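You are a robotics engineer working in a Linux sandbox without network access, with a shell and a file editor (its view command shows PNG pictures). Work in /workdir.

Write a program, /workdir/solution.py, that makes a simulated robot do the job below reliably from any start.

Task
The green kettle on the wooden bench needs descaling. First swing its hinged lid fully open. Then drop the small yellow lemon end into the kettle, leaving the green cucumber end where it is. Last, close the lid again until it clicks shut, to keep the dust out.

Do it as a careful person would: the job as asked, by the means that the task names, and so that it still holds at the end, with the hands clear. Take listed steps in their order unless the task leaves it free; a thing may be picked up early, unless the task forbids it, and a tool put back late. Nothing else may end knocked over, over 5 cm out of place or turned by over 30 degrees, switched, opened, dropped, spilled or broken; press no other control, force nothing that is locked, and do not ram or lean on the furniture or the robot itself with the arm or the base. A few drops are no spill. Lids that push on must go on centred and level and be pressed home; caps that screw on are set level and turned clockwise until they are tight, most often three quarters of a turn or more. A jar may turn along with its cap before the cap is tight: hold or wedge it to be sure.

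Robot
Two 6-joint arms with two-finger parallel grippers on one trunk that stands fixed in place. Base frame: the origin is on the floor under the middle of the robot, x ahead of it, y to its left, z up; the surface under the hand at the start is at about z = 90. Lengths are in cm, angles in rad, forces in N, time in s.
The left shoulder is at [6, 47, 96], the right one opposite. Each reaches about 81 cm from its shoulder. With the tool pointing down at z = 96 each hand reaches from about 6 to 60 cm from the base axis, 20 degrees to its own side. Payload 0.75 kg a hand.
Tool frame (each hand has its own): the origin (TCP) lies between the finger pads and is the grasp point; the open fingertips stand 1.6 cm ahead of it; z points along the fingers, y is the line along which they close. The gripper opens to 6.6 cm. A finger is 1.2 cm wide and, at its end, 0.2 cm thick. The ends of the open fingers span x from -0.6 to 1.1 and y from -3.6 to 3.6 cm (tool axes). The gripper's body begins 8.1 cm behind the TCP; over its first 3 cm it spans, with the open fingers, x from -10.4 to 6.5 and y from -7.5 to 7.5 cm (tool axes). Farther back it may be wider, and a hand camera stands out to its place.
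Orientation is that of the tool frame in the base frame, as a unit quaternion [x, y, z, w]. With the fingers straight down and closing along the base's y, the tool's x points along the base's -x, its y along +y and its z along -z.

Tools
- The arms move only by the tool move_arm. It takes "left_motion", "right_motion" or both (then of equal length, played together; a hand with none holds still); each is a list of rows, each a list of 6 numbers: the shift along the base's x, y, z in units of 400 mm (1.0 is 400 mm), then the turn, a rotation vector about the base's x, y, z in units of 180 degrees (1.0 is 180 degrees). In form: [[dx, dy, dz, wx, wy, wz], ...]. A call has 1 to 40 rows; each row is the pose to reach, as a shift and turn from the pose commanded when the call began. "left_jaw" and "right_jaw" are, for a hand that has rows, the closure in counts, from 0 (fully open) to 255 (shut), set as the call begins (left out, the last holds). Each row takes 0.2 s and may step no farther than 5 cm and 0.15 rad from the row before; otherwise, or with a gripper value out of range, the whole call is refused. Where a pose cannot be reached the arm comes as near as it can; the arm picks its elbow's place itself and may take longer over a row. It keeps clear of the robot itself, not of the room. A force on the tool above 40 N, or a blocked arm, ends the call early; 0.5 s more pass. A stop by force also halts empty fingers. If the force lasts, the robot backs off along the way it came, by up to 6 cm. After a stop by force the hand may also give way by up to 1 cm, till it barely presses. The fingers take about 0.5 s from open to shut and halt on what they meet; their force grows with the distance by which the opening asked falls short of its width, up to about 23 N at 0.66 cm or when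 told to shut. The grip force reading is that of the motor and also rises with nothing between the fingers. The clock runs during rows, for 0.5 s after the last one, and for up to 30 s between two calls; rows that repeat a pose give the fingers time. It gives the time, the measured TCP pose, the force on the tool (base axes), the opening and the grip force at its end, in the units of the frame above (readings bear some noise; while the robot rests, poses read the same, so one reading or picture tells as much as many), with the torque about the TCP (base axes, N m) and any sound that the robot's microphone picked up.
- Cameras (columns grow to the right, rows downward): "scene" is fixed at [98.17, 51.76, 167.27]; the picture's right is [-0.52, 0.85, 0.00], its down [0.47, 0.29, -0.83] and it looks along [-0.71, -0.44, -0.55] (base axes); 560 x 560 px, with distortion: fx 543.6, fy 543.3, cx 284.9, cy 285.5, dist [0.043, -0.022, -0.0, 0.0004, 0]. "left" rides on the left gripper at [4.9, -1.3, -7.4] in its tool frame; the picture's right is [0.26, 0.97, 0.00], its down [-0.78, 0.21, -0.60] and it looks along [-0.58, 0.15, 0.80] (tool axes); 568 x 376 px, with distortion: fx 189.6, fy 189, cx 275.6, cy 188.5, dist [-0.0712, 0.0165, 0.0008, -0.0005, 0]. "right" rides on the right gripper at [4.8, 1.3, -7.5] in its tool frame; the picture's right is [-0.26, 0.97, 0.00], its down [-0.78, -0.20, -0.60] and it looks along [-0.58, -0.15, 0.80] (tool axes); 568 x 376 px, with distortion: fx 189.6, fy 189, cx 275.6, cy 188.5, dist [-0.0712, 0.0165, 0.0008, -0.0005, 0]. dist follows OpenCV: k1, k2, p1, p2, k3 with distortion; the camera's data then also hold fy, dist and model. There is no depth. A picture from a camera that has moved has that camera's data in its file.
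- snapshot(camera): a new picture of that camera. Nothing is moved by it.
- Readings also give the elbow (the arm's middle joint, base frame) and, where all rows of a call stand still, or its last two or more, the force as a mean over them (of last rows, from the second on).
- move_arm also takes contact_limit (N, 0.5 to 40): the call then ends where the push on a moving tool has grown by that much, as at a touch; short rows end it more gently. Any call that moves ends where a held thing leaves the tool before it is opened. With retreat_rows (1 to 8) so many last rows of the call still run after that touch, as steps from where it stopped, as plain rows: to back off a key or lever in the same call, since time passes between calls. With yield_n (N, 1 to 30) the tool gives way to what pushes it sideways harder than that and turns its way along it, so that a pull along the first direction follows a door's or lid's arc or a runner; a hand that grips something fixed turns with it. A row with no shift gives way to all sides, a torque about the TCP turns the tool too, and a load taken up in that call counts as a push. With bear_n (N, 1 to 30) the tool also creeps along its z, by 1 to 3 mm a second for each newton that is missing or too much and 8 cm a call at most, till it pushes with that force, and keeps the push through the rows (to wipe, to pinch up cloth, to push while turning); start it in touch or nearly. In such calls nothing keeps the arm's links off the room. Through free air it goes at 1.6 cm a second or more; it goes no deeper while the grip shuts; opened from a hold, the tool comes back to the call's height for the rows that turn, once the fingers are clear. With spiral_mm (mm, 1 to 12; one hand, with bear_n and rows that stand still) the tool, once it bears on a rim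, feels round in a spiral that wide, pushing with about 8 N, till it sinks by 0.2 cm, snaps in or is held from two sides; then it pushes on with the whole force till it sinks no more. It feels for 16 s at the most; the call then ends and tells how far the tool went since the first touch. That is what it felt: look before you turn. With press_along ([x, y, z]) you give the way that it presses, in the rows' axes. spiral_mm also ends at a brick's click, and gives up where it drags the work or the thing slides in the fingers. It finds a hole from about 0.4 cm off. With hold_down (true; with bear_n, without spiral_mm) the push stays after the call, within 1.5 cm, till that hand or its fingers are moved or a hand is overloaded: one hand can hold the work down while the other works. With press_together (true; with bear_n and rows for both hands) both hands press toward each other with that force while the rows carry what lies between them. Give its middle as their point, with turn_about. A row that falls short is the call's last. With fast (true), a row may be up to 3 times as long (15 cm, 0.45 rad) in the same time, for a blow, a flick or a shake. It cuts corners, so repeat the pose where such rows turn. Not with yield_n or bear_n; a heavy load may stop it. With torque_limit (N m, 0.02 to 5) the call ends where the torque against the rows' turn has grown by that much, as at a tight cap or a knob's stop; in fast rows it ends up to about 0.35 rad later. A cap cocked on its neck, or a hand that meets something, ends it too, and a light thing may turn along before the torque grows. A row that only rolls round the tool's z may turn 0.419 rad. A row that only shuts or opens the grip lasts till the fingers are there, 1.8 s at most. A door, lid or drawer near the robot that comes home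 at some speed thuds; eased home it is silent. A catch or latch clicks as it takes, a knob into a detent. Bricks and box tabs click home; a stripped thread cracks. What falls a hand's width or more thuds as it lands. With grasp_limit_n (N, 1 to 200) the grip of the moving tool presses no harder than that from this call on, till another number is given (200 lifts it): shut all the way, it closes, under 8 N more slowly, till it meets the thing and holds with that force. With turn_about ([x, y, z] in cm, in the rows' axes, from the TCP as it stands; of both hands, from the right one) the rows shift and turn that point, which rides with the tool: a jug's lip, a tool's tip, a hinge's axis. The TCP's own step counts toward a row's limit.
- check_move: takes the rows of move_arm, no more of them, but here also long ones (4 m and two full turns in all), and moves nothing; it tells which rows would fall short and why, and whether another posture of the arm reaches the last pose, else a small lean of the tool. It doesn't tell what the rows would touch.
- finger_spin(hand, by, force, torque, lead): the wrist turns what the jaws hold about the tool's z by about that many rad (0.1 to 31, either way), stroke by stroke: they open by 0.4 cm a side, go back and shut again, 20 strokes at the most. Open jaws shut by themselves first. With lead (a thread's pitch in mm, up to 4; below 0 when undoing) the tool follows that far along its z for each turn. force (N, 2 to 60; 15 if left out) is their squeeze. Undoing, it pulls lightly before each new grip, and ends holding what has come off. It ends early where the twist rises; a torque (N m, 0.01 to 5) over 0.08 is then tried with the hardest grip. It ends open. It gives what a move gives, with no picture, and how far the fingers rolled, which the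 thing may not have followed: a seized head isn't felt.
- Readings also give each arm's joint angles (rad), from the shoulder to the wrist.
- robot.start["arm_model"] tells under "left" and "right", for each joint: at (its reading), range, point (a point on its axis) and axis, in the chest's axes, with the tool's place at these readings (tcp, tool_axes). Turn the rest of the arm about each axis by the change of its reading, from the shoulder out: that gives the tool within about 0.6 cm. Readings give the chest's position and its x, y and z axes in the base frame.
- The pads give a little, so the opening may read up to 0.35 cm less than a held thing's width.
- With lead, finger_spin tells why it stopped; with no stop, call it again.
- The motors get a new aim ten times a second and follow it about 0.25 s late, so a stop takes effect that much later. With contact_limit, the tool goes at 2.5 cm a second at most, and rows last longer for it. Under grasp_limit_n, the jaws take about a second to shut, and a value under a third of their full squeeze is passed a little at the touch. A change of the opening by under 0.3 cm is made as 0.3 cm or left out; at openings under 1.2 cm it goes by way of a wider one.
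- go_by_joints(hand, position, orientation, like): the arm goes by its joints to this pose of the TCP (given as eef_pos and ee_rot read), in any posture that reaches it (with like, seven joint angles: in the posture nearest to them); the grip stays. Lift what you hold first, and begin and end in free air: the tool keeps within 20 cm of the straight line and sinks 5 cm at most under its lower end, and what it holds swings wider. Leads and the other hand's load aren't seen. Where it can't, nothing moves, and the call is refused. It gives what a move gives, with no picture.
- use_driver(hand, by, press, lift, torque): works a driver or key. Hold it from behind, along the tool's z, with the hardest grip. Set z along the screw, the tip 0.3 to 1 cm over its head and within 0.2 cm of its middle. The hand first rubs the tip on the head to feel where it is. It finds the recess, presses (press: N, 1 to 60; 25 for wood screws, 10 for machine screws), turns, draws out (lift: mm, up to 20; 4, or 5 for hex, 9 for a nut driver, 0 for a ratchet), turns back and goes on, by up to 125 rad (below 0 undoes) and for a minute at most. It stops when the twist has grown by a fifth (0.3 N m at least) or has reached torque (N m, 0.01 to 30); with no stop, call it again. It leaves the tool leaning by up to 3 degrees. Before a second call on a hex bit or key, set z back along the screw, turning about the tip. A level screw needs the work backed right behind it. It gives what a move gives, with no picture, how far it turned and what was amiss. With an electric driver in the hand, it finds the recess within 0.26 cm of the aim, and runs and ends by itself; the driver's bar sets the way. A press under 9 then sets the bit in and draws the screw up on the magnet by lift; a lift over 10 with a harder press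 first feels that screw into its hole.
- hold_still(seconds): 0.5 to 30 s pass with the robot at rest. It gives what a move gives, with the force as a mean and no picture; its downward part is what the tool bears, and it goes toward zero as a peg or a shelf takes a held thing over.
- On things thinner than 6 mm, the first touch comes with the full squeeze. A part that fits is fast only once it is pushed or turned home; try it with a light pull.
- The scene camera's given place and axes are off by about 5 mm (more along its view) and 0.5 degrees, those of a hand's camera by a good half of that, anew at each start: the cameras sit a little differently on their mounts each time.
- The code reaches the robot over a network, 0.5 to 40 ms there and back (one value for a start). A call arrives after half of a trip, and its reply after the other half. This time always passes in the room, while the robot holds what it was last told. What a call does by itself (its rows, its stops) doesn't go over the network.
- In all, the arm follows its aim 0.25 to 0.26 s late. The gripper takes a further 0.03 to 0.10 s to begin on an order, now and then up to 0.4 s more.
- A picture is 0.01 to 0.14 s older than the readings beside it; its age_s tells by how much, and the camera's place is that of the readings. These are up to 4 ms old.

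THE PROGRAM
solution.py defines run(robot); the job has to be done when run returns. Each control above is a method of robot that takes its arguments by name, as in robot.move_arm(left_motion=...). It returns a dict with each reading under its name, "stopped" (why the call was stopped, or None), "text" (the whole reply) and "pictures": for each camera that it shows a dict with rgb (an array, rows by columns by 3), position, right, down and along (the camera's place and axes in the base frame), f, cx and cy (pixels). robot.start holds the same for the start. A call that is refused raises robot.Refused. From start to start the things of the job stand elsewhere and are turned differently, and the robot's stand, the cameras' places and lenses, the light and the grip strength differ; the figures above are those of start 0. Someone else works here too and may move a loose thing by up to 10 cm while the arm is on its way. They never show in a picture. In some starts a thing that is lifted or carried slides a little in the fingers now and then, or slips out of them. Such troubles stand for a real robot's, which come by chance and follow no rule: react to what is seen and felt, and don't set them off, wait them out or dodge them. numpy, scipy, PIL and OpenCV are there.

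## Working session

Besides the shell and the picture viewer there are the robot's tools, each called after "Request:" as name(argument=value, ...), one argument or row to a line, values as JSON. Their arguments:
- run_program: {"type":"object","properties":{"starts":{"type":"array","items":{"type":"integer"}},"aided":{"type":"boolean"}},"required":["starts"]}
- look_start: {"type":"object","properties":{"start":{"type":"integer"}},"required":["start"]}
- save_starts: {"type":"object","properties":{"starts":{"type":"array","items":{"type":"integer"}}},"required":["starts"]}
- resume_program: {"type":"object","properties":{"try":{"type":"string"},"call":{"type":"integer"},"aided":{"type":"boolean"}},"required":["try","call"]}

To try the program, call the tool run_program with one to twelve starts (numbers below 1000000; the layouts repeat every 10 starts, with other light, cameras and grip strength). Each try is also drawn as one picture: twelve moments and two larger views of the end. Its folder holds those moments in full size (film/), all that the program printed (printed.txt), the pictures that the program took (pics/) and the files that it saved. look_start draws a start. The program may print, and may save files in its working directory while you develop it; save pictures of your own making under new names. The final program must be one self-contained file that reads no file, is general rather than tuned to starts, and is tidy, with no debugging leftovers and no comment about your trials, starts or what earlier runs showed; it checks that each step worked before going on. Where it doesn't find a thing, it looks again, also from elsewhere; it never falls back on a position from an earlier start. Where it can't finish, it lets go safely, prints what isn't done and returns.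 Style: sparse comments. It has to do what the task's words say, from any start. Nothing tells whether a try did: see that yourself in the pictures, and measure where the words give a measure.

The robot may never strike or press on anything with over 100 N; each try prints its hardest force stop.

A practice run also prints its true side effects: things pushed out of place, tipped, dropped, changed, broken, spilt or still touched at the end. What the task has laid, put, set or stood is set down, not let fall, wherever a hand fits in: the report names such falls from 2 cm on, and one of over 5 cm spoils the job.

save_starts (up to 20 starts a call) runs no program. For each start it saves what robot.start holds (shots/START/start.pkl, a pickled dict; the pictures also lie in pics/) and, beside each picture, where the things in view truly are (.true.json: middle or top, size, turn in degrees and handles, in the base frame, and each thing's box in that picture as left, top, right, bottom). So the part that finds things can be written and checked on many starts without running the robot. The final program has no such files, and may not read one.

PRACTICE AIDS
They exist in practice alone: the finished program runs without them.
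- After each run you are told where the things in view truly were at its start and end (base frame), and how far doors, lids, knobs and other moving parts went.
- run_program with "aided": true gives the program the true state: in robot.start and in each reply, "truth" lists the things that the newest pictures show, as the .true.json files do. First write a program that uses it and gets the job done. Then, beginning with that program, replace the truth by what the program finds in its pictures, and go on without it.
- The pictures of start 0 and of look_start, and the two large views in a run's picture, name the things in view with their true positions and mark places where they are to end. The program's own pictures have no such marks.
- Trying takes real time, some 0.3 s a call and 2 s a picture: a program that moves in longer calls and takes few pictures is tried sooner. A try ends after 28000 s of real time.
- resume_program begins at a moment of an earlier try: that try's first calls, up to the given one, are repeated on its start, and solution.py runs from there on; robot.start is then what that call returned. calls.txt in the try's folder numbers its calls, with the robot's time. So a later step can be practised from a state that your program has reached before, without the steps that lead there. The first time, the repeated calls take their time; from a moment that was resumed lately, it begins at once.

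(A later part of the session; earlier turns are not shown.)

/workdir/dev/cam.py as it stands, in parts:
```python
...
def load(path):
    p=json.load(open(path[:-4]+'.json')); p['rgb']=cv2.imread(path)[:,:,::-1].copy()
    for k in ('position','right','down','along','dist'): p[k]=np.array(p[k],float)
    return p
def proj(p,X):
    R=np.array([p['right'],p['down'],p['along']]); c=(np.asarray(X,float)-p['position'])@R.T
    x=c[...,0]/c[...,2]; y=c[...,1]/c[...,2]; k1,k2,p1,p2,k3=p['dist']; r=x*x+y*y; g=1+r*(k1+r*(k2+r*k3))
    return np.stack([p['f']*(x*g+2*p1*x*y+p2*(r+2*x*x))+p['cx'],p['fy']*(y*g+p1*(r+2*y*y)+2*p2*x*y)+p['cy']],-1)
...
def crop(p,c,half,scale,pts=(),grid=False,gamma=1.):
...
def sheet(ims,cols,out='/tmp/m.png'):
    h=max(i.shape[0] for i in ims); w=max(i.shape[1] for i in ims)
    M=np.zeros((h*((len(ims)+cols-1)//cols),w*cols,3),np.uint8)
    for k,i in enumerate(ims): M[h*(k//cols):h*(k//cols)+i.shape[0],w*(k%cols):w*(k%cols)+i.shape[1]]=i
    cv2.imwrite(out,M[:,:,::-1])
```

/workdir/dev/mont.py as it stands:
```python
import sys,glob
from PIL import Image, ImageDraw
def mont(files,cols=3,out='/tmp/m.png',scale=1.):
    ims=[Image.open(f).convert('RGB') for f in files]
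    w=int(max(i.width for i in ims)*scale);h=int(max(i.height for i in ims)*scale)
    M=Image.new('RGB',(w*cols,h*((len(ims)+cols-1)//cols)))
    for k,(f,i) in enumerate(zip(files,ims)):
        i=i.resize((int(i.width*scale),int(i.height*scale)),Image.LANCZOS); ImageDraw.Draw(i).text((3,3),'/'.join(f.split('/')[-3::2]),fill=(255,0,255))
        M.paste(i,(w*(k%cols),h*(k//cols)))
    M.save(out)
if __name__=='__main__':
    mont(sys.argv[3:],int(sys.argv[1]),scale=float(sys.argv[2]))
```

```bash
cd /workdir; head -6 runs/004_start0/printed.txt; ls runs/004_start0/pics/*.png | xargs -n1 basename | tr '\n' ' '; cd dev; python3 -c "
from cam import *
import glob
F=sorted(glob.glob('../runs/004_start0/pics/*_left.png'))[-4:-1]+sorted(glob.glob('../runs/004_start0/pics/*_right.png'))[-3:]
print(F)
ims=[]
for f in F:
    p=load(f)
    if 'left' in f: ims.append(crop(p,(280,185),(90,70),3,[],True,.7))
    else: ims.append(crop(p,proj(p,[45,0,111]),(67,52),4,[],True,.7))
sheet(ims,3)
"
```

```text
at         t=16.7 left [ 45.04  -1.03 112.08] F [ 3.2 -1.4  4.7] T [ 0.13  0.01 -0.46] op 6.59 0.1 q [0.63 0.46 0.   1.25 1.41 0.92 1.55]  []
shut       t=18.3 left [ 44.79  -1.19 112.03] F [-4.1  2.4  3.5] T [ 0.13 -0.29  0.44] op 2.08 23.4 q [0.64 0.46 0.   1.25 1.41 0.92 1.55]  []
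a3         t=19.3 left [ 44.8   -1.19 112.04] F [-17.4  11.6  -3.9] T [-0.19 -0.2   0.44] op 2.08 22.8 q [0.64 0.46 0.   1.25 1.41 0.93 1.55]  []
[ 44.79  -1.19 112.39] [('kettle lid', 0.0, [46.6, -1.0, 109.9]), ('kettle', None, [49.4, -1.1, 99.8])]
a6         t=20.3 left [ 44.87  -1.19 112.08] F [-17.9  12.4  -6.1] T [-0.19 -0.14  0.44] op 2.08 23.0 q [0.64 0.46 0.   1.24 1.39 0.93 1.57]  []
[ 44.79  -1.19 112.75] [('kettle lid', 0.0, [46.7, -1.0, 109.9]), ('kettle', None, [49.4, -1.1, 99.8])]
016_right.png 019_left.png 020_right.png 022_left.png 023_right.png 025_scene.png 027_scene.png 029_scene.png 031_scene.png 033_scene.png 035_scene.png 037_scene.png 039_scene.png 041_scene.png 042_left.png 043_right.png 045_scene.png 047_scene.png 048_left.png 051_scene.png ['../runs/004_start0/pics/019_left.png', '../runs/004_start0/pics/022_left.png', '../runs/004_start0/pics/042_left.png', '../runs/004_start0/pics/020_right.png', '../runs/004_start0/pics/023_right.png', '../runs/004_start0/pics/043_right.png']
```

View /tmp/m.png

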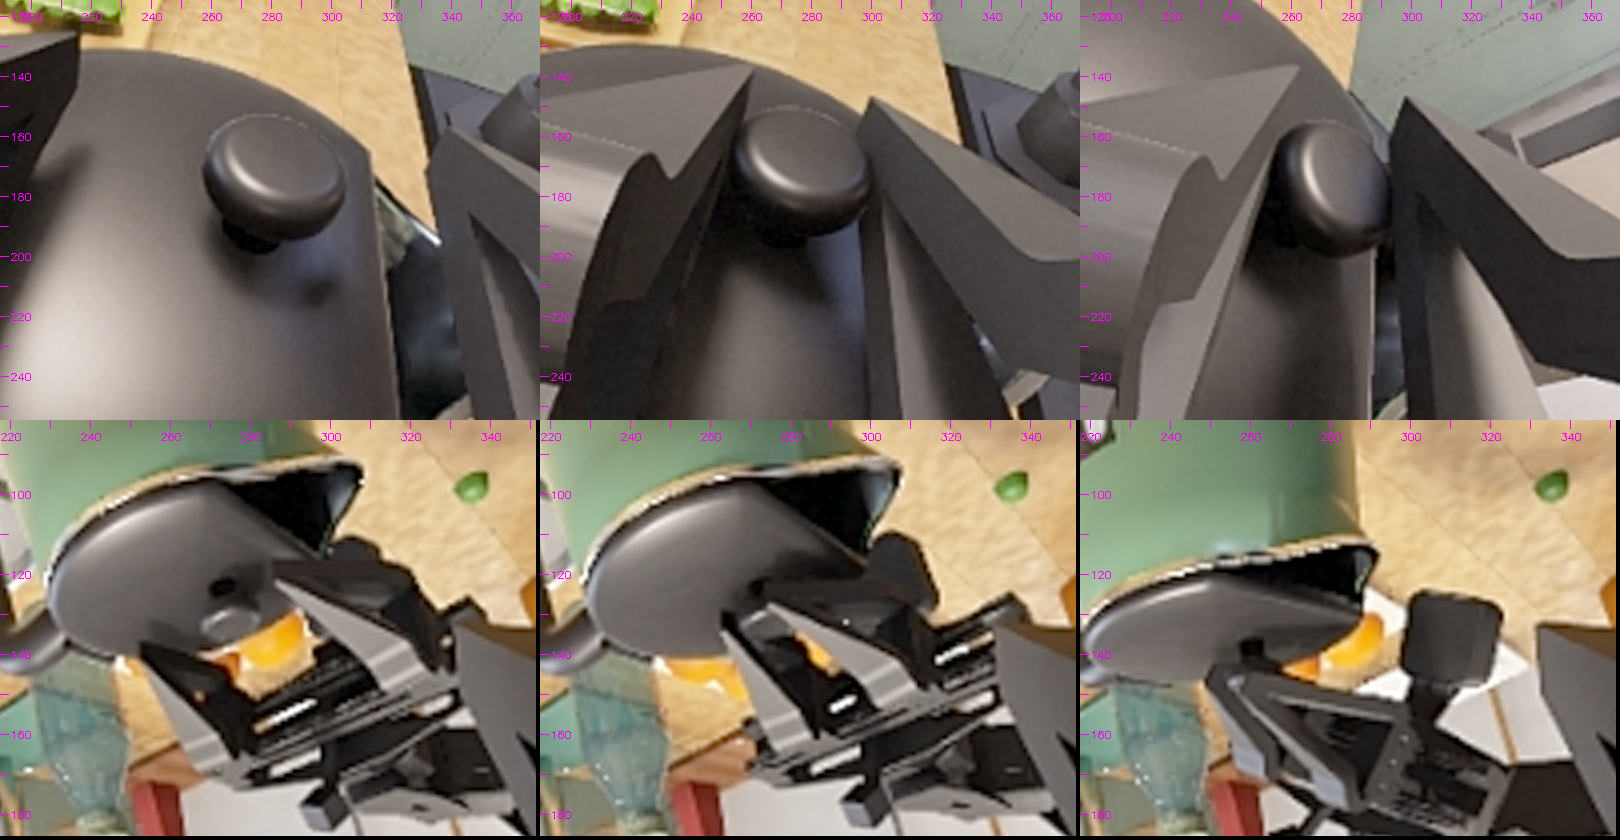

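```bash
cd /workdir; cat > dev/base.py <<'EOF'
import numpy as np, pickle, cv2
from scipy.spatial.transform import Rotation as Rot
np.set_printoptions(precision=2,suppress=True,linewidth=200)
def tool(az,pitch,roll=0):
    az,pitch,roll=np.radians([az,pitch,roll])
    z=np.array([np.cos(pitch)*np.cos(az),np.cos(pitch)*np.sin(az),-np.sin(pitch)])
    y=np.array([-np.sin(az),np.cos(az),0]); x=np.cross(y,z)
    return np.c_[x,y,z]@Rot.from_rotvec([0,0,roll]).as_matrix()
def ry(a): return Rot.from_rotvec([0,np.radians(a),0]).as_matrix()
class Bot:
    def __init__(s,robot,cmd=None):
        s.r=robot; s.st=dict(robot.start); s.log=[]; s.shots=[]
        s.cmd=cmd or {h:s.pose(h) for h in ('left','right')}
    def pose(s,h):
        return np.array(s.st[h+'_eef_pos'],float),Rot.from_quat(s.st[h+'_ee_rot']).as_matrix()
    def upd(s,r):
        s.st.update(r); return r
    def note(s,r):
        s.upd(r); s.log.append((dict(s.cmd),{k:v for k,v in r.items() if k not in('pictures','truth')})); return r
    def show(s,h,tag=''):
        t=s.st
        print(f"{tag:7s} #{len(s.log)}",h[0],np.array(t[h+'_eef_pos']),'err',np.array(t[h+'_eef_pos'])-s.cmd[h][0],'F',np.array(t[h+'_force']),'op',t[h+'_opening'],t['stopped'] or '',[l for l in t['text'].split('\n') if not l.startswith(('left','right','chest','t:','taken','stopped'))] or '')
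    def path(s,h,poses,jaw=None,step=4.,rs=.14,hold=0,**k):
        p0,R0=s.cmd[h]; rows=[]; pa,Ra=p0,R0
        for p,R in poses:
            p=np.array(p,float); R=Ra if R is None else R
            w=Rot.from_matrix(R@Ra.T).as_rotvec()
            n=max(1,int(np.ceil(max(np.linalg.norm(p-pa)/step,np.linalg.norm(w)/rs))))
            for i in range(1,n+1):
                Ri=Rot.from_rotvec(w*i/n).as_matrix()@Ra
                rows.append((pa+(p-pa)*i/n,Ri))
            pa,Ra=p,R
        rows+= [rows[-1]]*hold
        for i in range(0,len(rows),40):
            ch=rows[i:i+40]; pa,Ra=s.cmd[h]
            m=[list(map(float,np.r_[(p-pa)/40,Rot.from_matrix(R@Ra.T).as_rotvec()/np.pi])) for p,R in ch]
            a={h+'_motion':m}
            if jaw is not None: a[h+'_jaw']=int(jaw)
            r=s.upd(s.r.move_arm(**a,**k))
            s.cmd[h]=s.pose(h) if r['stopped'] else ch[-1]
            s.note(r)
            if r['stopped']: break
        return r
    def go(s,h,p,R=None,**k): return s.path(h,[(p,R)],**k)
    def jaw(s,h,v,n=3,**k):
        return s.note(s.r.move_arm(**{h+'_motion':[[0]*6]*n,h+'_jaw':int(v)},**k))
    def snap(s,c):
        r=s.upd(s.r.snapshot(camera=c)); s.shots.append((c,r,dict(s.st,pictures=None))); return r['pictures'][c]
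    def save(s):
        pickle.dump(s.log,open('log.pkl','wb')); pickle.dump(s.cmd,open('cmd.pkl','wb'))
def lid(b):
    b.snap('scene')
    return [(t.get('now'),t['centre']) for t in b.st['truth'] if t['name'] in('kettle lid','kettle')]
EOF
cat dev/base.py > solution.py; cat >> solution.py <<'EOF'
def run(robot):
    b=Bot(robot)
    k=np.array([45,-1,112.2]); pv=np.array([52.4,-1,109.9]); sp=np.array([40.,-1,109.6])
    h='left'
    b.go(h,k+[0,14,9],tool(-90,12))
    b.path(h,[(k+[0,14,9],tool(-90,12,-90)),(k+[0,12,6],tool(-90,12,-180))]); b.show(h,'v6')
    g='right'; Rg=tool(75,20)
    b.go(g,sp+[-3,-10,8],Rg); b.show(g); b.snap(g)
    b.go(g,sp+[0,0,4],Rg,step=2,jaw=255); b.show(g); b.snap(g); b.snap(h)
    for z in (3,2,1,0,-1,-2,-3,-4):
        b.go(g,sp+[0,0,z],step=.5); b.show(g,f'z{z}')
        if z in (1,-1,-4): b.snap(h); print(lid(b))
    b.snap(g)
    R0=tool(-90,12,-180)
    b.go(h,k+[0,5,2.5],R0,step=2,jaw=90); b.show(h,'app'); b.snap(h)
    b.go(h,k+[0,0,1.5],R0,step=2); b.show(h,'app'); b.snap(h)
    b.go(h,k+[0,0,-.7],R0,step=1); b.show(h,'app'); b.snap(h)
    b.save()
    print({h:(list(c[0]),list(Rot.from_matrix(c[1]).as_quat())) for h,c in b.cmd.items()})
EOF
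```

```text
(no output)
```

Request:
run_program(
  starts=[0],
  aided=true,
)

```text
start 0: the program ran to its end; ended at 25 s after 28 calls; force stops 0; side effects: kettle is still touched; kettle lid is still touched; picture: runs/005_start0/film.png
truly, at the start (base frame, cm): kettle lid middle [46.6, -1.0, 109.9], turned to -0.0 degrees (shut 0.0, open 82.0); lemon end middle [46.9, 11.2, 90.9], turned -73.0 degrees; kettle middle [49.4, -1.0, 99.8], turned 0.0 degrees; coffee bean tin middle [39.0, 61.0, 95.0], turned -90.0 degrees; cucumber end middle [40.0, 35.2, 90.9], turned 90.0 degrees; kitchen scale tare button middle [56.4, 53.5, 91.9], slid to -0.0 (shut 0.0, open 0.2); pasta drying rack middle [37.0, -79.0, 105.0], turned 0.0 degrees; washed lettuce leaf middle [59.0, -44.8, 92.7], turned 1.0 degrees; washed lettuce leaf middle [59.0, -52.6, 92.7], turned 7.0 degrees; beech board middle [59.0, -45.0, 90.7], turned -90.0 degrees; washed lettuce leaf middle [59.0, -37.0, 92.7], turned -5.0 degrees; pasta dough piece middle [54.5, -25.5, 90.8], turned -95.0 degrees; orange half middle [63.0, 38.0, 93.0], turned 90.0 degrees; orange half middle [63.0, 30.0, 93.0], turned 90.0 degrees; kitchen scale middle [65.0, 59.0, 90.9], turned -90.0 degrees
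truly, at the end (base frame, cm): kettle lid middle [46.6, -1.0, 109.9], turned to -0.0 degrees (shut 0.0, open 82.0); lemon end middle [46.9, 11.2, 90.9], turned -73.0 degrees; kettle middle [49.4, -1.0, 99.8], turned 0.0 degrees; kettle switch middle [51.8, -10.7, 92.2], turned to 0.0 degrees (shut 0.0, open 14.0); pasta dough piece middle [54.5, -15.0, 90.8], turned -86.0 degrees; juice glass middle [59.0, 19.5, 94.8], turned -90.0 degrees; patty press middle [67.0, 5.0, 91.8], turned -90.0 degrees; ground beef ball middle [67.2, -17.0, 92.8], turned -97.0 degrees; patty press handle middle [76.9, 5.0, 103.7], turned to -0.0 degrees (shut 0.0, open 104.0); pasta dough piece middle [54.5, -25.5, 90.8], turned -95.0 degrees; lid middle [73.0, 19.5, 110.3], turned -90.0 degrees; small plate middle [70.0, -18.0, 90.9], turned -90.0 degrees; soda bottle middle [73.0, 19.5, 100.4], turned -90.0 degrees; ground beef ball middle [69.6, -21.6, 92.9], turned -103.0 degrees; ground beef ball middle [72.6, -17.3, 92.5], turned -78.0 degrees; orange half middle [63.0, 30.0, 93.0], turned 90.0 degrees
truly, parts that move: kettle lid turns from 0 (shut) to 82 (open) degrees: -0 at the start, -0 to -0 on the way, -0 at the end; kitchen scale tare button slides from 0 (shut) to 2 (open) mm: -0 at the start, -0 to -0 on the way, -0 at the end; patty press handle turns from 0 (shut) to 104 (open) degrees: -0 at the start, -0 to -0 on the way, -0 at the end; kettle switch turns from 0 (shut) to 14 (open) degrees: -0 at the start, -0 to -0 on the way, 0 at the end
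v6      #2 l [ 45.    11.09 118.11] err [ 0.    0.09 -0.09] F [2.2 1.2 5.3] op 6.59  
        #3 r [ 36.78 -11.28 116.89] err [-0.22 -0.28 -0.71] F [-9.  -7.7 -5.8] op 6.59  
        #4 r [ 39.83  -1.33 112.96] err [-0.17 -0.33 -0.64] F [ -9.8 -12.   -5.7] op 0.0  
z3      #5 r [ 39.94  -1.03 112.6 ] err [-0.06 -0.03  0.  ] F [3.7 0.7 6.9] op 0.0  
z2      #6 r [ 40.01  -0.96 111.63] err [0.01 0.04 0.03] F [2.3 0.4 5.9] op 0.0  
z1      #7 r [ 40.01  -0.98 110.66] err [0.01 0.02 0.06] F [3.6 0.9 7.2] op 0.0  
[(-0.0, [46.6, -1.0, 109.9]), (None, [49.4, -1.0, 99.8])]
z0      #8 r [ 39.98  -0.96 109.82] err [-0.02  0.04  0.22] F [4.3 2.1 7.7] op 0.0  
z-1     #9 r [ 39.97  -0.93 109.82] err [-0.03  0.07  1.22] F [ 8.1  3.9 13.8] op 0.0  
[(-0.0, [46.6, -1.0, 109.9]), (None, [49.4, -1.0, 99.8])]
z-2     #10 r [ 39.93  -0.94 109.83] err [-0.07  0.06  2.23] F [ 9.   7.1 18. ] op 0.0  
z-3     #11 r [ 39.9   -0.93 109.88] err [-0.1   0.07  3.28] F [11.3  6.5 23.3] op 0.0  
z-4     #12 r [ 39.89  -0.92 109.92] err [-0.11  0.08  4.32] F [ 7.2  4.4 28.5] op 0.0  
[(-0.0, [46.6, -1.0, 109.9]), (None, [49.4, -1.0, 99.8])]
app     #13 l [ 44.97   4.16 113.94] err [-0.03  0.16 -0.76] F [-13.7  10.2  -3.8] op 4.29  
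app     #14 l [ 44.92  -0.92 113.02] err [-0.08  0.08 -0.68] F [-14.   12.1  -4. ] op 4.29  
app     #15 l [ 44.99  -1.   111.64] err [-0.01  0.    0.14] F [ 3.7 -1.3  8.3] op 4.29  
{'left': ([np.float64(45.0), np.float64(-1.0), np.float64(111.5)], [np.float64(-0.5495251793179633), np.float64(0.5495251793179634), np.float64(-0.44499671605030994), np.float64(-0.4449967160503098)]), 'right': ([np.float64(40.0), np.float64(-1.0), np.float64(105.6)], [np.float64(-0.4986681690567816), np.float64(0.6498770105430653), np.float64(0.3491712110387924), np.float64(0.45504878169144547)])}
```

```bash
cd /workdir; ls runs/005_start0/pics/*.png | xargs -n1 basename | tr '\n' ' '; tail -2 runs/005_start0/calls.txt; cd dev; python3 -c "
from cam import *
import glob
L=sorted(glob.glob('../runs/005_start0/pics/*_left.png'));R=sorted(glob.glob('../runs/005_start0/pics/*_right.png'))
ims=[crop(load(f),(300,180),(130,100),2,[],True,.7) for f in (L[2],L[4],L[5],L[7],R[1],R[3])]
sheet(ims,3)
"
```

```text
000_left.png 000_right.png 000_scene.png 005_right.png 007_right.png 008_left.png 013_left.png 014_scene.png 017_left.png 018_scene.png 022_left.png 023_scene.png 024_right.png 026_left.png 028_left.png 030_left.png 27 25.4 s move_arm
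28 25.4 s snapshot
```

View /tmp/m.png

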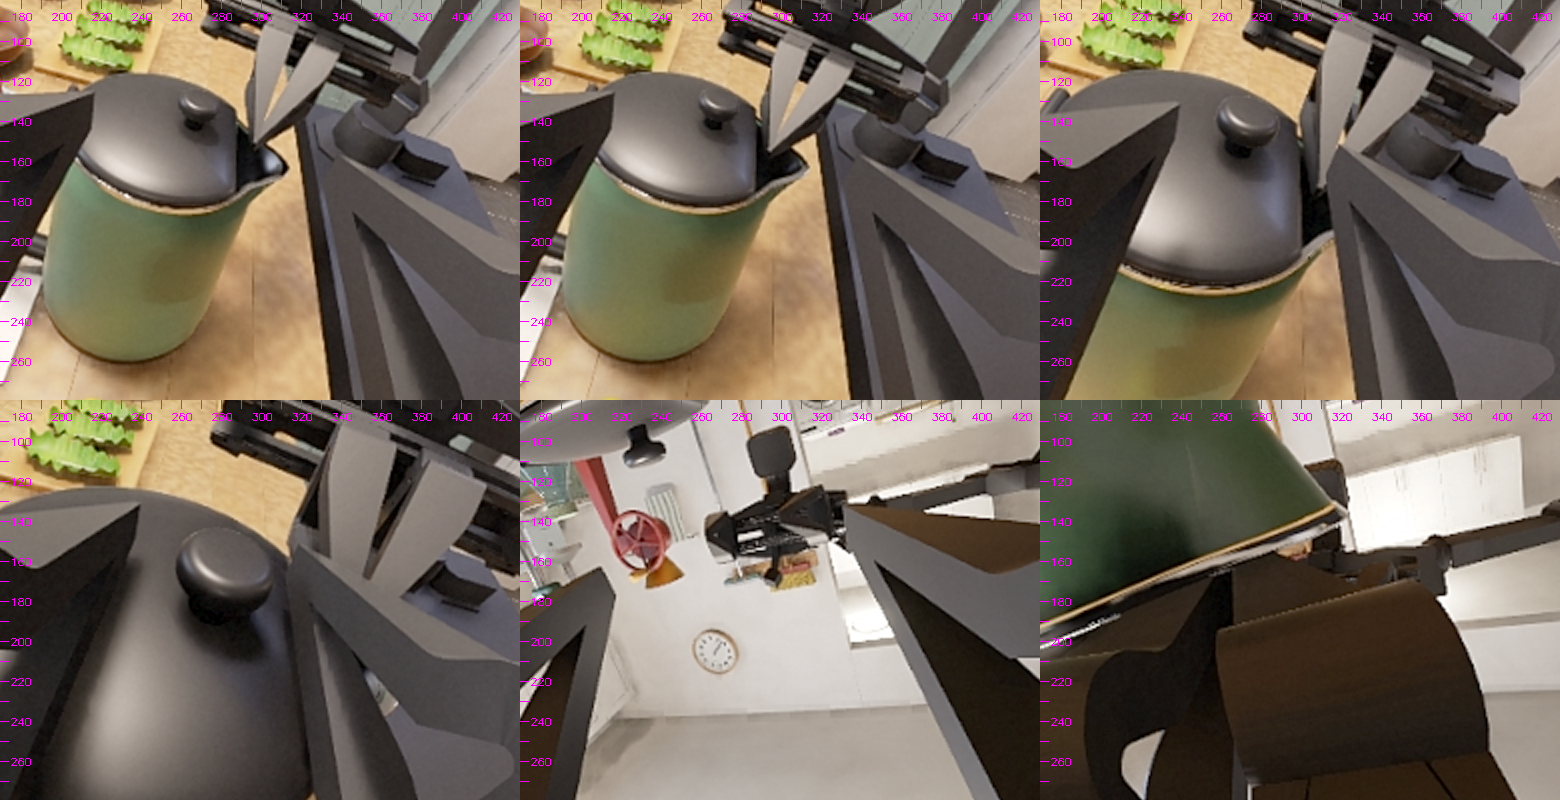

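```bash
cd /workdir; cat dev/base.py > solution.py; cat >> solution.py <<'EOF'
def run(robot):
    b=Bot(robot,{'left':(np.array([45,-1,111.5]),tool(-90,12,-180)),'right':(np.array([40,-1,105.6]),tool(75,20))})
    k=np.array([45,-1,112.2]); pv=np.array([52.4,-1,109.9]); sp=np.array([40.,-1,109.6])
    h='left'; g='right'
    b.jaw(h,255); b.show(h,'shut'); b.snap(h)
    p0,R0=b.pose(h)
    for dz in np.arange(.5,9,.5):
        b.go(h,p0+[0,0,dz],R0,step=.25); b.show(h,f'{dz}'); b.show(g); l=lid(b); print(l)
        if l[0][0]>3 or b.st['stopped']: break
    b.snap(h)
    b.save()
EOF
```

```text
(no output)
```

Request:
resume_program(
  try="005_start0",
  call=28,
  aided=true,
)

```text
start 0: the program ran to its end; ended at 35 s after 19 calls; force stops 0; side effects: kettle lid is still touched; kettle is still touched; picture: runs/006_start0/film.png
truly, at the start (base frame, cm): kettle lid middle [46.6, -1.0, 109.9], turned to -0.0 degrees (shut 0.0, open 82.0); lemon end middle [46.9, 11.2, 90.9], turned -73.0 degrees; kettle middle [49.4, -1.0, 99.8], turned 0.0 degrees; coffee bean tin middle [39.0, 61.0, 95.0], turned -90.0 degrees; cucumber end middle [40.0, 35.2, 90.9], turned 90.0 degrees; kitchen scale tare button middle [56.4, 53.5, 91.9], slid to -0.0 (shut 0.0, open 0.2); pasta drying rack middle [37.0, -79.0, 105.0], turned 0.0 degrees; washed lettuce leaf middle [59.0, -44.8, 92.7], turned 1.0 degrees; washed lettuce leaf middle [59.0, -52.6, 92.7], turned 7.0 degrees; beech board middle [59.0, -45.0, 90.7], turned -90.0 degrees; washed lettuce leaf middle [59.0, -37.0, 92.7], turned -5.0 degrees; pasta dough piece middle [54.5, -25.5, 90.8], turned -95.0 degrees; orange half middle [63.0, 38.0, 93.0], turned 90.0 degrees; orange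 half middle [63.0, 30.0, 93.0], turned 90.0 degrees; kitchen scale middle [65.0, 59.0, 90.9], turned -90.0 degrees
truly, at the end (base frame, cm): kettle lid middle [46.6, -1.0, 110.9], turned to 10.0 degrees (shut 0.0, open 82.0); lemon end middle [46.9, 11.2, 90.9], turned -73.0 degrees; kettle middle [49.4, -1.1, 99.8], turned 0.0 degrees; kettle switch middle [51.8, -10.7, 92.2], turned to 0.0 degrees (shut 0.0, open 14.0); pasta dough piece middle [54.5, -15.0, 90.8], turned -86.0 degrees; juice glass middle [59.0, 19.5, 94.8], turned -90.0 degrees; patty press middle [67.0, 5.0, 91.8], turned -90.0 degrees; patty press handle middle [76.9, 5.0, 103.7], turned to -0.0 degrees (shut 0.0, open 104.0); ground beef ball middle [67.2, -17.0, 92.8], turned -97.0 degrees; pasta dough piece middle [54.5, -25.5, 90.8], turned -95.0 degrees; lid middle [73.0, 19.5, 110.3], turned -90.0 degrees; soda bottle middle [73.0, 19.5, 100.4], turned -90.0 degrees; small plate middle [70.0, -18.0, 90.9], turned -90.0 degrees; ground beef ball middle [69.6, -21.6, 92.9], turned -103.0 degrees; ground beef ball middle [72.6, -17.3, 92.5], turned -78.0 degrees; orange half middle [63.0, 30.0, 93.0], turned 90.0 degrees
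truly, parts that move: kettle lid turns from 0 (shut) to 82 (open) degrees: -0 at the start, -0 to 10 on the way, 10 at the end; kitchen scale tare button slides from 0 (shut) to 2 (open) mm: -0 at the start, -0 to -0 on the way, -0 at the end; patty press handle turns from 0 (shut) to 104 (open) degrees: -0 at the start, -0 to -0 on the way, -0 at the end; kettle switch turns from 0 (shut) to 14 (open) degrees: -0 at the start, -0 to -0 on the way, 0 at the end
shut    #1 l [ 44.8   -1.06 111.68] err [-0.2  -0.06  0.18] F [1.2 1.5 6. ] op 2.08  
0.5     #2 l [ 44.79  -1.05 111.69] err [-0.01  0.01 -0.49] F [-11.5   7.5  -1.5] op 2.08  
        #2 r [ 39.88  -0.97 109.89] err [-0.12  0.03  4.29] F [ 5.2  4.4 25. ] op 0.0  
[(-0.0, [46.6, -1.0, 109.9]), (None, [49.4, -1.0, 99.8])]
1.0     #3 l [ 44.79  -1.05 111.7 ] err [-0.01  0.01 -0.98] F [-13.6   8.7  -4.1] op 2.08  
        #3 r [ 39.88  -0.97 109.89] err [-0.12  0.03  4.29] F [ 5.4  3.5 23.8] op 0.0  
[(0.0, [46.6, -1.0, 109.9]), (None, [49.4, -1.0, 99.8])]
1.5     #4 l [ 44.8   -1.06 111.71] err [ 0.    0.   -1.47] F [-19.4  14.   -8.7] op 2.08  
        #4 r [ 39.88  -0.97 109.89] err [-0.12  0.03  4.29] F [ 5.4  3.2 25.1] op 0.0  
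[(0.1, [46.6, -1.0, 109.9]), (None, [49.4, -1.0, 99.8])]
2.0     #5 l [ 44.81  -1.07 111.72] err [ 0.01 -0.01 -1.96] F [-22.4  17.5 -11. ] op 2.08  
        #5 r [ 39.88  -0.98 109.89] err [-0.12  0.02  4.29] F [ 4.1  2.7 25. ] op 0.0  
[(0.1, [46.6, -1.0, 109.9]), (None, [49.4, -1.0, 99.8])]
2.5     #6 l [ 44.82  -1.08 111.73] err [ 0.02 -0.02 -2.45] F [-24.5  20.7 -14. ] op 2.08  
        #6 r [ 39.88  -0.98 109.89] err [-0.12  0.02  4.29] F [ 4.3  2.9 24. ] op 0.0  
[(0.1, [46.6, -1.0, 109.9]), (None, [49.4, -1.0, 99.8])]
3.0     #7 l [ 44.81  -1.11 111.75] err [ 0.01 -0.05 -2.93] F [-26.3  21.6 -14.6] op 2.08  
        #7 r [ 39.89  -0.99 109.9 ] err [-0.11  0.01  4.3 ] F [ 4.3  2.6 24.5] op 0.0  
[(0.1, [46.6, -1.0, 109.9]), (None, [49.4, -1.1, 99.8])]
3.5     #8 l [ 44.83  -1.14 111.77] err [ 0.03 -0.08 -3.41] F [-27.6  20.3 -19. ] op 2.05  
        #8 r [ 39.9   -1.   109.91] err [-0.1   0.    4.31] F [ 4.4  2.2 24.6] op 0.0  
[(0.2, [46.6, -1.0, 109.9]), (None, [49.4, -1.1, 99.8])]
4.0     #9 l [ 45.22  -1.13 112.96] err [ 0.42 -0.07 -2.72] F [-10.5   8.8  -9.9] op 2.02  
        #9 r [ 39.8   -0.95 109.92] err [-0.2   0.05  4.32] F [ 3.9  2.4 23.7] op 0.0  
[(10.0, [46.6, -1.0, 110.9]), (None, [49.4, -1.1, 99.8])]
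```

```bash
cd /workdir; tail -1 runs/006_start0/calls.txt; C=$(python3 -c "
import pickle;c=pickle.load(open('runs/006_start0/cmd.pkl','rb'));print({h:(v[0].tolist(),v[1].tolist()) for h,v in c.items()})"); cat dev/base.py > solution.py; cat >> solution.py <<EOF
def run(robot):
    b=Bot(robot,{h:(np.array(v[0]),np.array(v[1])) for h,v in $C.items()})
    k=np.array([45,-1,112.2]); pv=np.array([52.4,-1,109.9]); sp=np.array([40.,-1,109.6])
    h='left'; g='right'
    p0=b.cmd[h][0]-[0,0,4]; R0=b.cmd[h][1]
    def arc(a,lift=0): return pv+ry(a)@(p0-pv)+[0,0,lift],ry(a)@R0
    for a,l in ((15,1.5),(22,.7),(30,.7)):
        b.go(h,*arc(a,l),step=.5,rs=.07); b.show(h,f'{a}'); print(lid(b))
    b.snap(h)
    b.jaw(h,90); b.show(h); print(lid(b)); robot.hold_still(seconds=3); print(lid(b)); b.snap(h)
    b.jaw(h,255); b.show(h); print(lid(b))
    for a in (40,50,60,70,76,82,88):
        b.go(h,*arc(a,.7),step=.5,rs=.07); b.show(h,f'{a}'); print(lid(b),b.st['left_joint angles'])
    b.snap(h)
    b.jaw(h,90); b.show(h); print(lid(b))
    p,R=b.cmd[h]
    b.go(h,p-8*R[:,2]); b.show(h,'back'); print(lid(b)); b.snap(h)
    b.go(g,sp+[0,0,4],step=1); b.go(g,sp+[-6,-12,14],tool(60,50),jaw=0); b.snap(g)
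    robot.hold_still(seconds=10); print(lid(b))
    b.save()
EOF
```

```text
47 35.0 s snapshot
```

Request:
resume_program(
  try="006_start0",
  call=47,
  aided=true,
)

```text
start 0: the program ran to its end; ended at 70 s after 39 calls; force stops 0; side effects: none; picture: runs/007_start0/film.png
truly, at the start (base frame, cm): kettle lid middle [46.6, -1.0, 109.9], turned to -0.0 degrees (shut 0.0, open 82.0); lemon end middle [46.9, 11.2, 90.9], turned -73.0 degrees; kettle middle [49.4, -1.0, 99.8], turned 0.0 degrees; coffee bean tin middle [39.0, 61.0, 95.0], turned -90.0 degrees; cucumber end middle [40.0, 35.2, 90.9], turned 90.0 degrees; kitchen scale tare button middle [56.4, 53.5, 91.9], slid to -0.0 (shut 0.0, open 0.2); pasta drying rack middle [37.0, -79.0, 105.0], turned 0.0 degrees; washed lettuce leaf middle [59.0, -44.8, 92.7], turned 1.0 degrees; washed lettuce leaf middle [59.0, -52.6, 92.7], turned 7.0 degrees; beech board middle [59.0, -45.0, 90.7], turned -90.0 degrees; washed lettuce leaf middle [59.0, -37.0, 92.7], turned -5.0 degrees; pasta dough piece middle [54.5, -25.5, 90.8], turned -95.0 degrees; orange half middle [63.0, 38.0, 93.0], turned 90.0 degrees; orange half middle [63.0, 30.0, 93.0], turned 90.0 degrees; kitchen scale middle [65.0, 59.0, 90.9], turned -90.0 degrees
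truly, at the end (base frame, cm): kettle lid middle [46.5, -0.8, 110.2], turned to 2.9 degrees (shut 0.0, open 82.0); lemon end middle [46.9, 11.2, 90.9], turned -73.0 degrees; kettle middle [49.3, -0.8, 99.8], turned 1.0 degrees; lid middle [73.0, 19.5, 110.3], turned -90.0 degrees; juice glass middle [59.0, 19.5, 94.8], turned -90.0 degrees; patty press handle middle [76.9, 5.0, 103.7], turned to -0.0 degrees (shut 0.0, open 104.0); kettle switch middle [51.9, -10.4, 92.2], turned to 0.0 degrees (shut 0.0, open 14.0); soda bottle middle [73.0, 19.5, 100.4], turned -90.0 degrees; patty press middle [67.0, 5.0, 91.8], turned -90.0 degrees; pasta dough piece middle [54.5, -15.0, 90.8], turned -86.0 degrees; orange half middle [63.0, 30.0, 93.0], turned 90.0 degrees; ground beef ball middle [67.2, -17.0, 92.8], turned -97.0 degrees; orange half middle [71.0, 30.0, 93.0], turned 90.0 degrees; ground beef ball middle [72.6, -17.3, 92.5], turned -78.0 degrees; small plate middle [70.0, -18.0, 90.9], turned -90.0 degrees; white fruit board middle [67.0, 34.0, 90.6], turned -90.0 degrees
truly, parts that move: kettle lid turns from 0 (shut) to 82 (open) degrees: -0 at the start, -0 to 31.7 on the way, 2.9 at the end; kitchen scale tare button slides from 0 (shut) to 2 (open) mm: -0 at the start, -0 to -0 on the way, -0 at the end; kettle switch turns from 0 (shut) to 14 (open) degrees: 0 at the start, 0 to 0 on the way, 0 at the end; patty press handle turns from 0 (shut) to 104 (open) degrees: -0 at the start, -0 to -0 on the way, -0 at the end
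1 l [ 45.89  -1.07 114.27] err [ 0.37 -0.01 -0.82] F [-12.9   5.5  -5.4] op 2.02  
[(21.5, [46.8, -0.9, 112.1]), (None, [49.4, -1.0, 99.9])]
22      #2 l [ 46.15  -1.16 114.41] err [ 0.13 -0.1  -0.69] F [-15.6   6.7  -5.3] op 2.02  
[(24.0, [47.0, -1.0, 112.3]), (None, [49.4, -1.0, 99.8])]
30      #3 l [ 46.83  -1.18 115.17] err [ 0.12 -0.12 -0.77] F [-19.5  10.1  -6.1] op 2.02  
[(31.7, [47.4, -1.0, 113.0]), (None, [49.4, -1.0, 99.8])]
        #4 l [ 46.84  -1.18 115.16] err [ 0.13 -0.12 -0.78] F [-0.9  0.8 -1.2] op 4.32  
[(2.9, [46.6, -1.0, 110.2]), (None, [49.4, -1.0, 99.8])]
[(2.9, [46.6, -1.0, 110.2]), (None, [49.4, -1.0, 99.8])]
        #5 l [ 46.84  -1.18 115.18] err [ 0.13 -0.12 -0.76] F [ 3.3 -2.9  1.6] op 0.0  
[(2.9, [46.6, -1.0, 110.2]), (None, [49.4, -1.0, 99.8])]
40      #6 l [ 47.76  -1.17 115.95] err [ 0.04 -0.11 -0.9 ] F [-18.7  10.7  -4.8] op 0.0  
[(2.9, [46.6, -1.0, 110.2]), (None, [49.4, -1.0, 99.8])] [0.571, 0.691, 0.0, 0.731, 1.302, 1.204, 2.515]
50      #7 l [ 48.96  -1.25 116.64] err [ 0.08 -0.19 -0.93] F [-23.5  13.3  -8.1] op 0.0  
[(2.9, [46.6, -1.0, 110.2]), (None, [49.4, -1.0, 99.8])] [0.555, 0.799, 0.0, 0.531, 1.312, 1.255, 2.768]
60      #8 l [ 49.77  -1.31 116.99] err [-0.37 -0.25 -1.08] F [-7.4  2.1  0.9] op 0.0  
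[(2.9, [46.6, -1.0, 110.2]), (None, [49.4, -1.0, 99.8])] [0.545, 0.953, 0.0, 0.241, 1.312, 1.306, 3.005]
70      #9 l [ 49.82  -1.26 116.99] err [-1.65 -0.2  -1.36] F [-3.8  0.5  0.9] op 0.0  
[(2.9, [46.6, -1.0, 110.2]), (None, [49.4, -1.0, 99.8])] [0.543, 0.951, 0.0, 0.243, 1.314, 1.306, 3.018]
76      #10 l [ 49.93  -1.21 116.7 ] err [-2.36 -0.15 -1.7 ] F [ 1.  -2.4  2.5] op 0.0  
[(2.9, [46.6, -1.0, 110.2]), (None, [49.4, -1.0, 99.8])] [0.541, 0.949, 0.0, 0.26, 1.323, 1.304, 3.03]
82      #11 l [ 50.05  -1.1  116.62] err [-3.05 -0.04 -1.75] F [-6.6  2.3  0.3] op 0.0  
[(2.9, [46.6, -1.0, 110.2]), (None, [49.4, -1.0, 99.8])] [0.538, 0.949, 0.0, 0.269, 1.335, 1.304, 3.047]
88      #12 l [ 50.14  -1.04 116.52] err [-3.77  0.02 -1.74] F [-9.9  4.3 -1.3] op 0.0  
[(2.9, [46.6, -1.0, 110.2]), (None, [49.4, -1.0, 99.8])] [0.536, 0.949, 0.0, 0.274, 1.34, 1.306, 3.056]
        #13 l [ 50.16  -0.97 116.79] err [-3.75  0.09 -1.47] F [-4.7  2.4 -0.9] op 4.29  
[(2.9, [46.6, -1.0, 110.2]), (None, [49.4, -1.0, 99.8])]
back    #14 l [ 52.64   6.47 114.83] err [-3.03 -0.27 -3.43] F [ 27.8 -12.1   4.6] op 4.29  
[(2.9, [46.6, -1.0, 110.2]), (None, [49.4, -1.0, 99.8])]
[(2.9, [46.5, -0.8, 110.2]), (None, [49.3, -0.8, 99.8])]
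```

```bash
cd /workdir; cat >> dev/base.py <<'EOF'
def fk(b,h,q):
    m=b.r.start['arm_model'][h] if 'arm_model' in b.r.start else ARM[h]; R=np.eye(3); t=np.zeros(3); ax=[]; pt=[]
    for i in range(7):
        a=np.array(m['axis'][i],float); p=np.array(m['point'][i])
        ax.append(R@a); pt.append(R@p+t)
        r=Rot.from_rotvec(a*(q[i]-m['at'][i])).as_matrix()
        t=t+R@(p-r@p); R=R@r
    tcp=R@np.array(m['tcp'])+t; ax=np.array(ax)
    J=np.vstack([np.cross(ax,tcp-np.array(pt)).T,20*ax.T])
    return tcp+[0,0,96],R@np.array(m['tool_axes']).T,J
def ik(b,h,p,R,q):
    q=np.array(q,float)
    for _ in range(60):
        pp,RR,J=fk(b,h,q); e=np.r_[p-pp,20*Rot.from_matrix(R@RR.T).as_rotvec()]
        if np.linalg.norm(e)<.01: break
        d=J.T@np.linalg.solve(J@J.T+np.eye(6),e); q+=d*min(1,.3/np.abs(d).max())
    return q,np.linalg.norm(e)
FLIP=[.5,.3,0,1.3,-1.5,-1.,-1.7]
def by_joints(b,h,p,R,like):
    q1,e=ik(b,h,p,R,like); q0=np.array(b.st[h+'_joint angles']); print('ik',q1,e)
    n=int(np.ceil(np.abs(q1-q0).max()/1.1))
    for i in range(1,n+1):
        q=q0+(q1-q0)*i/n; pp,RR,_=fk(b,h,q) if i<n else (p,R,0)
        r=b.upd(b.r.go_by_joints(hand=h,position=list(map(float,pp)),orientation=list(map(float,Rot.from_matrix(RR).as_quat())),like=list(map(float,q))))
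        b.cmd[h]=(pp,RR); b.note(r); b.show(h,'bj'); print(q,r[h+'_joint angles'])
EOF
python3 - <<'EOF' >> dev/base.py
import pickle
print('ARM=',pickle.load(open('/workdir/shots/0/start.pkl','rb'))['arm_model'])
EOF
cat dev/base.py > solution.py; cat >> solution.py <<'EOF'
def run(robot):
    b=Bot(robot)
    k=np.array([45,-1,112.2]); pv=np.array([52.4,-1,109.9]); sp=np.array([39.8,-1,109.6])
    h='right'; g='left'
    R0=tool(95,4,180); Rg=tool(-78,20,180)
    by_joints(b,h,k+[0,-15,9],R0,FLIP); b.snap(h)
    by_joints(b,g,sp+[-2,12,9],Rg,FLIP); b.snap(g)
    b.go(h,k+[0,-8,4],R0,step=2); b.show(h); b.snap(h)
    b.go(g,sp+[0,3,5],Rg,step=2); b.show(g); b.snap(g)
    b.go(g,sp+[0,0,2.5],Rg,step=2,jaw=255); b.show(g); b.snap(g); b.snap(h)
    b.go(g,sp+[0,0,-4],step=.5); b.show(g); b.snap(g); print(lid(b))
    b.go(h,k+[0,-3,2.5],R0,step=2,jaw=90); b.show(h,'app'); b.snap(h)
    b.go(h,k+[0,0,2],R0,step=2); b.show(h,'app'); b.snap(h)
    b.go(h,k+[0,0,0.5],R0,step=1); b.show(h,'app'); b.snap(h); b.snap(g)
    b.save()
EOF
```

```text
(no output)
```

Request:
run_program(
  starts=[0],
  aided=true,
)

```text
start 0: the program ran to its end; ended at 22 s after 25 calls; force stops 0; side effects: kettle is still touched; picture: runs/008_start0/film.png
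truly, at the start (base frame, cm): kettle lid middle [46.6, -1.0, 109.9], turned to -0.0 degrees (shut 0.0, open 82.0); lemon end middle [46.9, 11.2, 90.9], turned -73.0 degrees; kettle middle [49.4, -1.0, 99.8], turned 0.0 degrees; coffee bean tin middle [39.0, 61.0, 95.0], turned -90.0 degrees; cucumber end middle [40.0, 35.2, 90.9], turned 90.0 degrees; kitchen scale tare button middle [56.4, 53.5, 91.9], slid to -0.0 (shut 0.0, open 0.2); pasta drying rack middle [37.0, -79.0, 105.0], turned 0.0 degrees; washed lettuce leaf middle [59.0, -44.8, 92.7], turned 1.0 degrees; washed lettuce leaf middle [59.0, -52.6, 92.7], turned 7.0 degrees; beech board middle [59.0, -45.0, 90.7], turned -90.0 degrees; washed lettuce leaf middle [59.0, -37.0, 92.7], turned -5.0 degrees; pasta dough piece middle [54.5, -25.5, 90.8], turned -95.0 degrees; orange half middle [63.0, 38.0, 93.0], turned 90.0 degrees; orange half middle [63.0, 30.0, 93.0], turned 90.0 degrees; kitchen scale middle [65.0, 59.0, 90.9], turned -90.0 degrees
truly, at the end (base frame, cm): kettle lid middle [46.6, -1.0, 109.9], turned to -0.0 degrees (shut 0.0, open 82.0); lemon end middle [46.9, 11.2, 90.9], turned -73.0 degrees; kettle middle [49.4, -1.0, 99.8], turned 0.0 degrees; kettle switch middle [51.8, -10.7, 92.2], turned to 0.0 degrees (shut 0.0, open 14.0); pasta dough piece middle [54.5, -15.0, 90.8], turned -86.0 degrees; juice glass middle [59.0, 19.5, 94.8], turned -90.0 degrees; patty press middle [67.0, 5.0, 91.8], turned -90.0 degrees; ground beef ball middle [67.2, -17.0, 92.8], turned -97.0 degrees; patty press handle middle [76.9, 5.0, 103.7], turned to -0.0 degrees (shut 0.0, open 104.0); pasta dough piece middle [54.5, -25.5, 90.8], turned -95.0 degrees; lid middle [73.0, 19.5, 110.3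], turned -90.0 degrees; small plate middle [70.0, -18.0, 90.9], turned -90.0 degrees; ground beef ball middle [69.6, -21.6, 92.9], turned -103.0 degrees; ground beef ball middle [72.6, -17.3, 92.5], turned -78.0 degrees; soda bottle middle [73.0, 19.5, 100.4], turned -90.0 degrees; cucumber end middle [40.0, 35.2, 90.9], turned 90.0 degrees
truly, parts that move: kettle lid turns from 0 (shut) to 82 (open) degrees: -0 at the start, -0 to -0 on the way, -0 at the end; kitchen scale tare button slides from 0 (shut) to 2 (open) mm: -0 at the start, -0 to -0 on the way, -0 at the end; pasta roller crank turns from 0 (shut) to 360 (open) degrees: -0 at the start, -0 to -0 on the way, -0 at the end; kettle switch turns from 0 (shut) to 14 (open) degrees: -0 at the start, -0 to -0 on the way, 0 at the end; citrus press ram slides from 0 (shut) to 94 (open) mm: 0 at the start, 0 to 0 on the way, 0 at the end; patty press handle turns from 0 (shut) to 104 (open) degrees: -0 at the start, -0 to -0 on the way, -0 at the end
ik [ 0.27  0.22  0.    1.4  -1.63 -1.39 -1.61] 0.0005729032609257484
bj      #1 r [ 53.14 -50.43 122.15] err [-0.13 -0.17 -0.97] F [-12.2  -1.9  -8.7] op 6.59  
[ 0.09 -0.15  0.    1.52 -0.55  0.8  -0.54] [0.087, -0.147, 0.0, 1.536, -0.539, 0.82, -0.534]
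bj      #2 r [ 60.28 -32.29 131.09] err [ 0.34 -0.19 -1.04] F [-14.6  -2.8  -5.9] op 6.59  
[ 0.18  0.03  0.    1.46 -1.09 -0.29 -1.07] [0.175, 0.037, 0.0, 1.477, -1.103, -0.284, -1.059]
bj      #3 r [ 45.31 -16.1  120.5 ] err [ 0.31 -0.1  -0.7 ] F [-13.5  -3.1  -5.6] op 6.59  
[ 0.27  0.22  0.    1.4  -1.63 -1.39 -1.61] [0.264, 0.22, 0.0, 1.417, -1.635, -1.381, -1.606]
ik [ 0.56 -0.1   0.    1.7  -2.01 -0.84 -1.29] 0.00017387171800547127
bj      #4 l [ 48.08  49.69 121.8 ] err [-0.1   0.11 -0.2 ] F [0.  0.6 6. ] op 6.59  
[ 0.19 -0.26  0.    1.62 -0.67  0.99 -0.43] [0.183, -0.251, 0.0, 1.618, -0.661, 1.004, -0.433]
bj      #5 l [ 53.53  30.12 130.29] err [ 0.14  0.25 -0.16] F [ 0.7 -1.9  1.8] op 6.59  
[ 0.38 -0.18  0.    1.66 -1.34  0.07 -0.86] [0.372, -0.175, 0.0, 1.667, -1.396, 0.08, -0.803]
bj      #6 l [ 38.05  11.09 118.56] err [ 0.25  0.09 -0.04] F [ 0.8 -1.1  4.4] op 6.59  
[ 0.56 -0.1   0.    1.7  -2.01 -0.84 -1.29] [0.56, -0.096, 0.0, 1.705, -2.009, -0.831, -1.29]
        #7 r [ 45.07  -9.05 115.74] err [ 0.07 -0.05 -0.46] F [-4.8 -3.5 -0.1] op 6.59  
        #8 l [ 39.84   2.21 113.74] err [ 0.04  0.21 -0.86] F [-10.2  10.9  -4.5] op 6.59  
        #9 l [ 39.8   -0.82 111.22] err [ 0.    0.18 -0.88] F [-10.5  10.9  -1.1] op 0.0  
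        #10 l [ 39.88  -0.96 110.44] err [0.08 0.04 4.84] F [ 13.7 -10.   32.3] op 0.0  
[(-0.0, [46.6, -1.0, 109.9]), (None, [49.4, -1.0, 99.8])]
app     #11 r [ 44.93  -4.09 113.56] err [-0.07 -0.09 -1.14] F [-16.  -10.9  -3.3] op 4.29  
app     #12 r [ 44.99  -1.12 113.04] err [-0.01 -0.12 -1.16] F [-15.9 -11.3  -4.6] op 4.29  
app     #13 r [ 45.11  -0.95 112.23] err [ 0.11  0.05 -0.47] F [4.3 1.4 6.5] op 4.29
```

```bash
cd /workdir; python3 dev/mont.py 3 1 $(ls runs/008_start0/pics/*.png | grep -v scene | grep -v 000_ | sed -n '1,4p;6,7p;9,11p')
```

```text
(no output)
```

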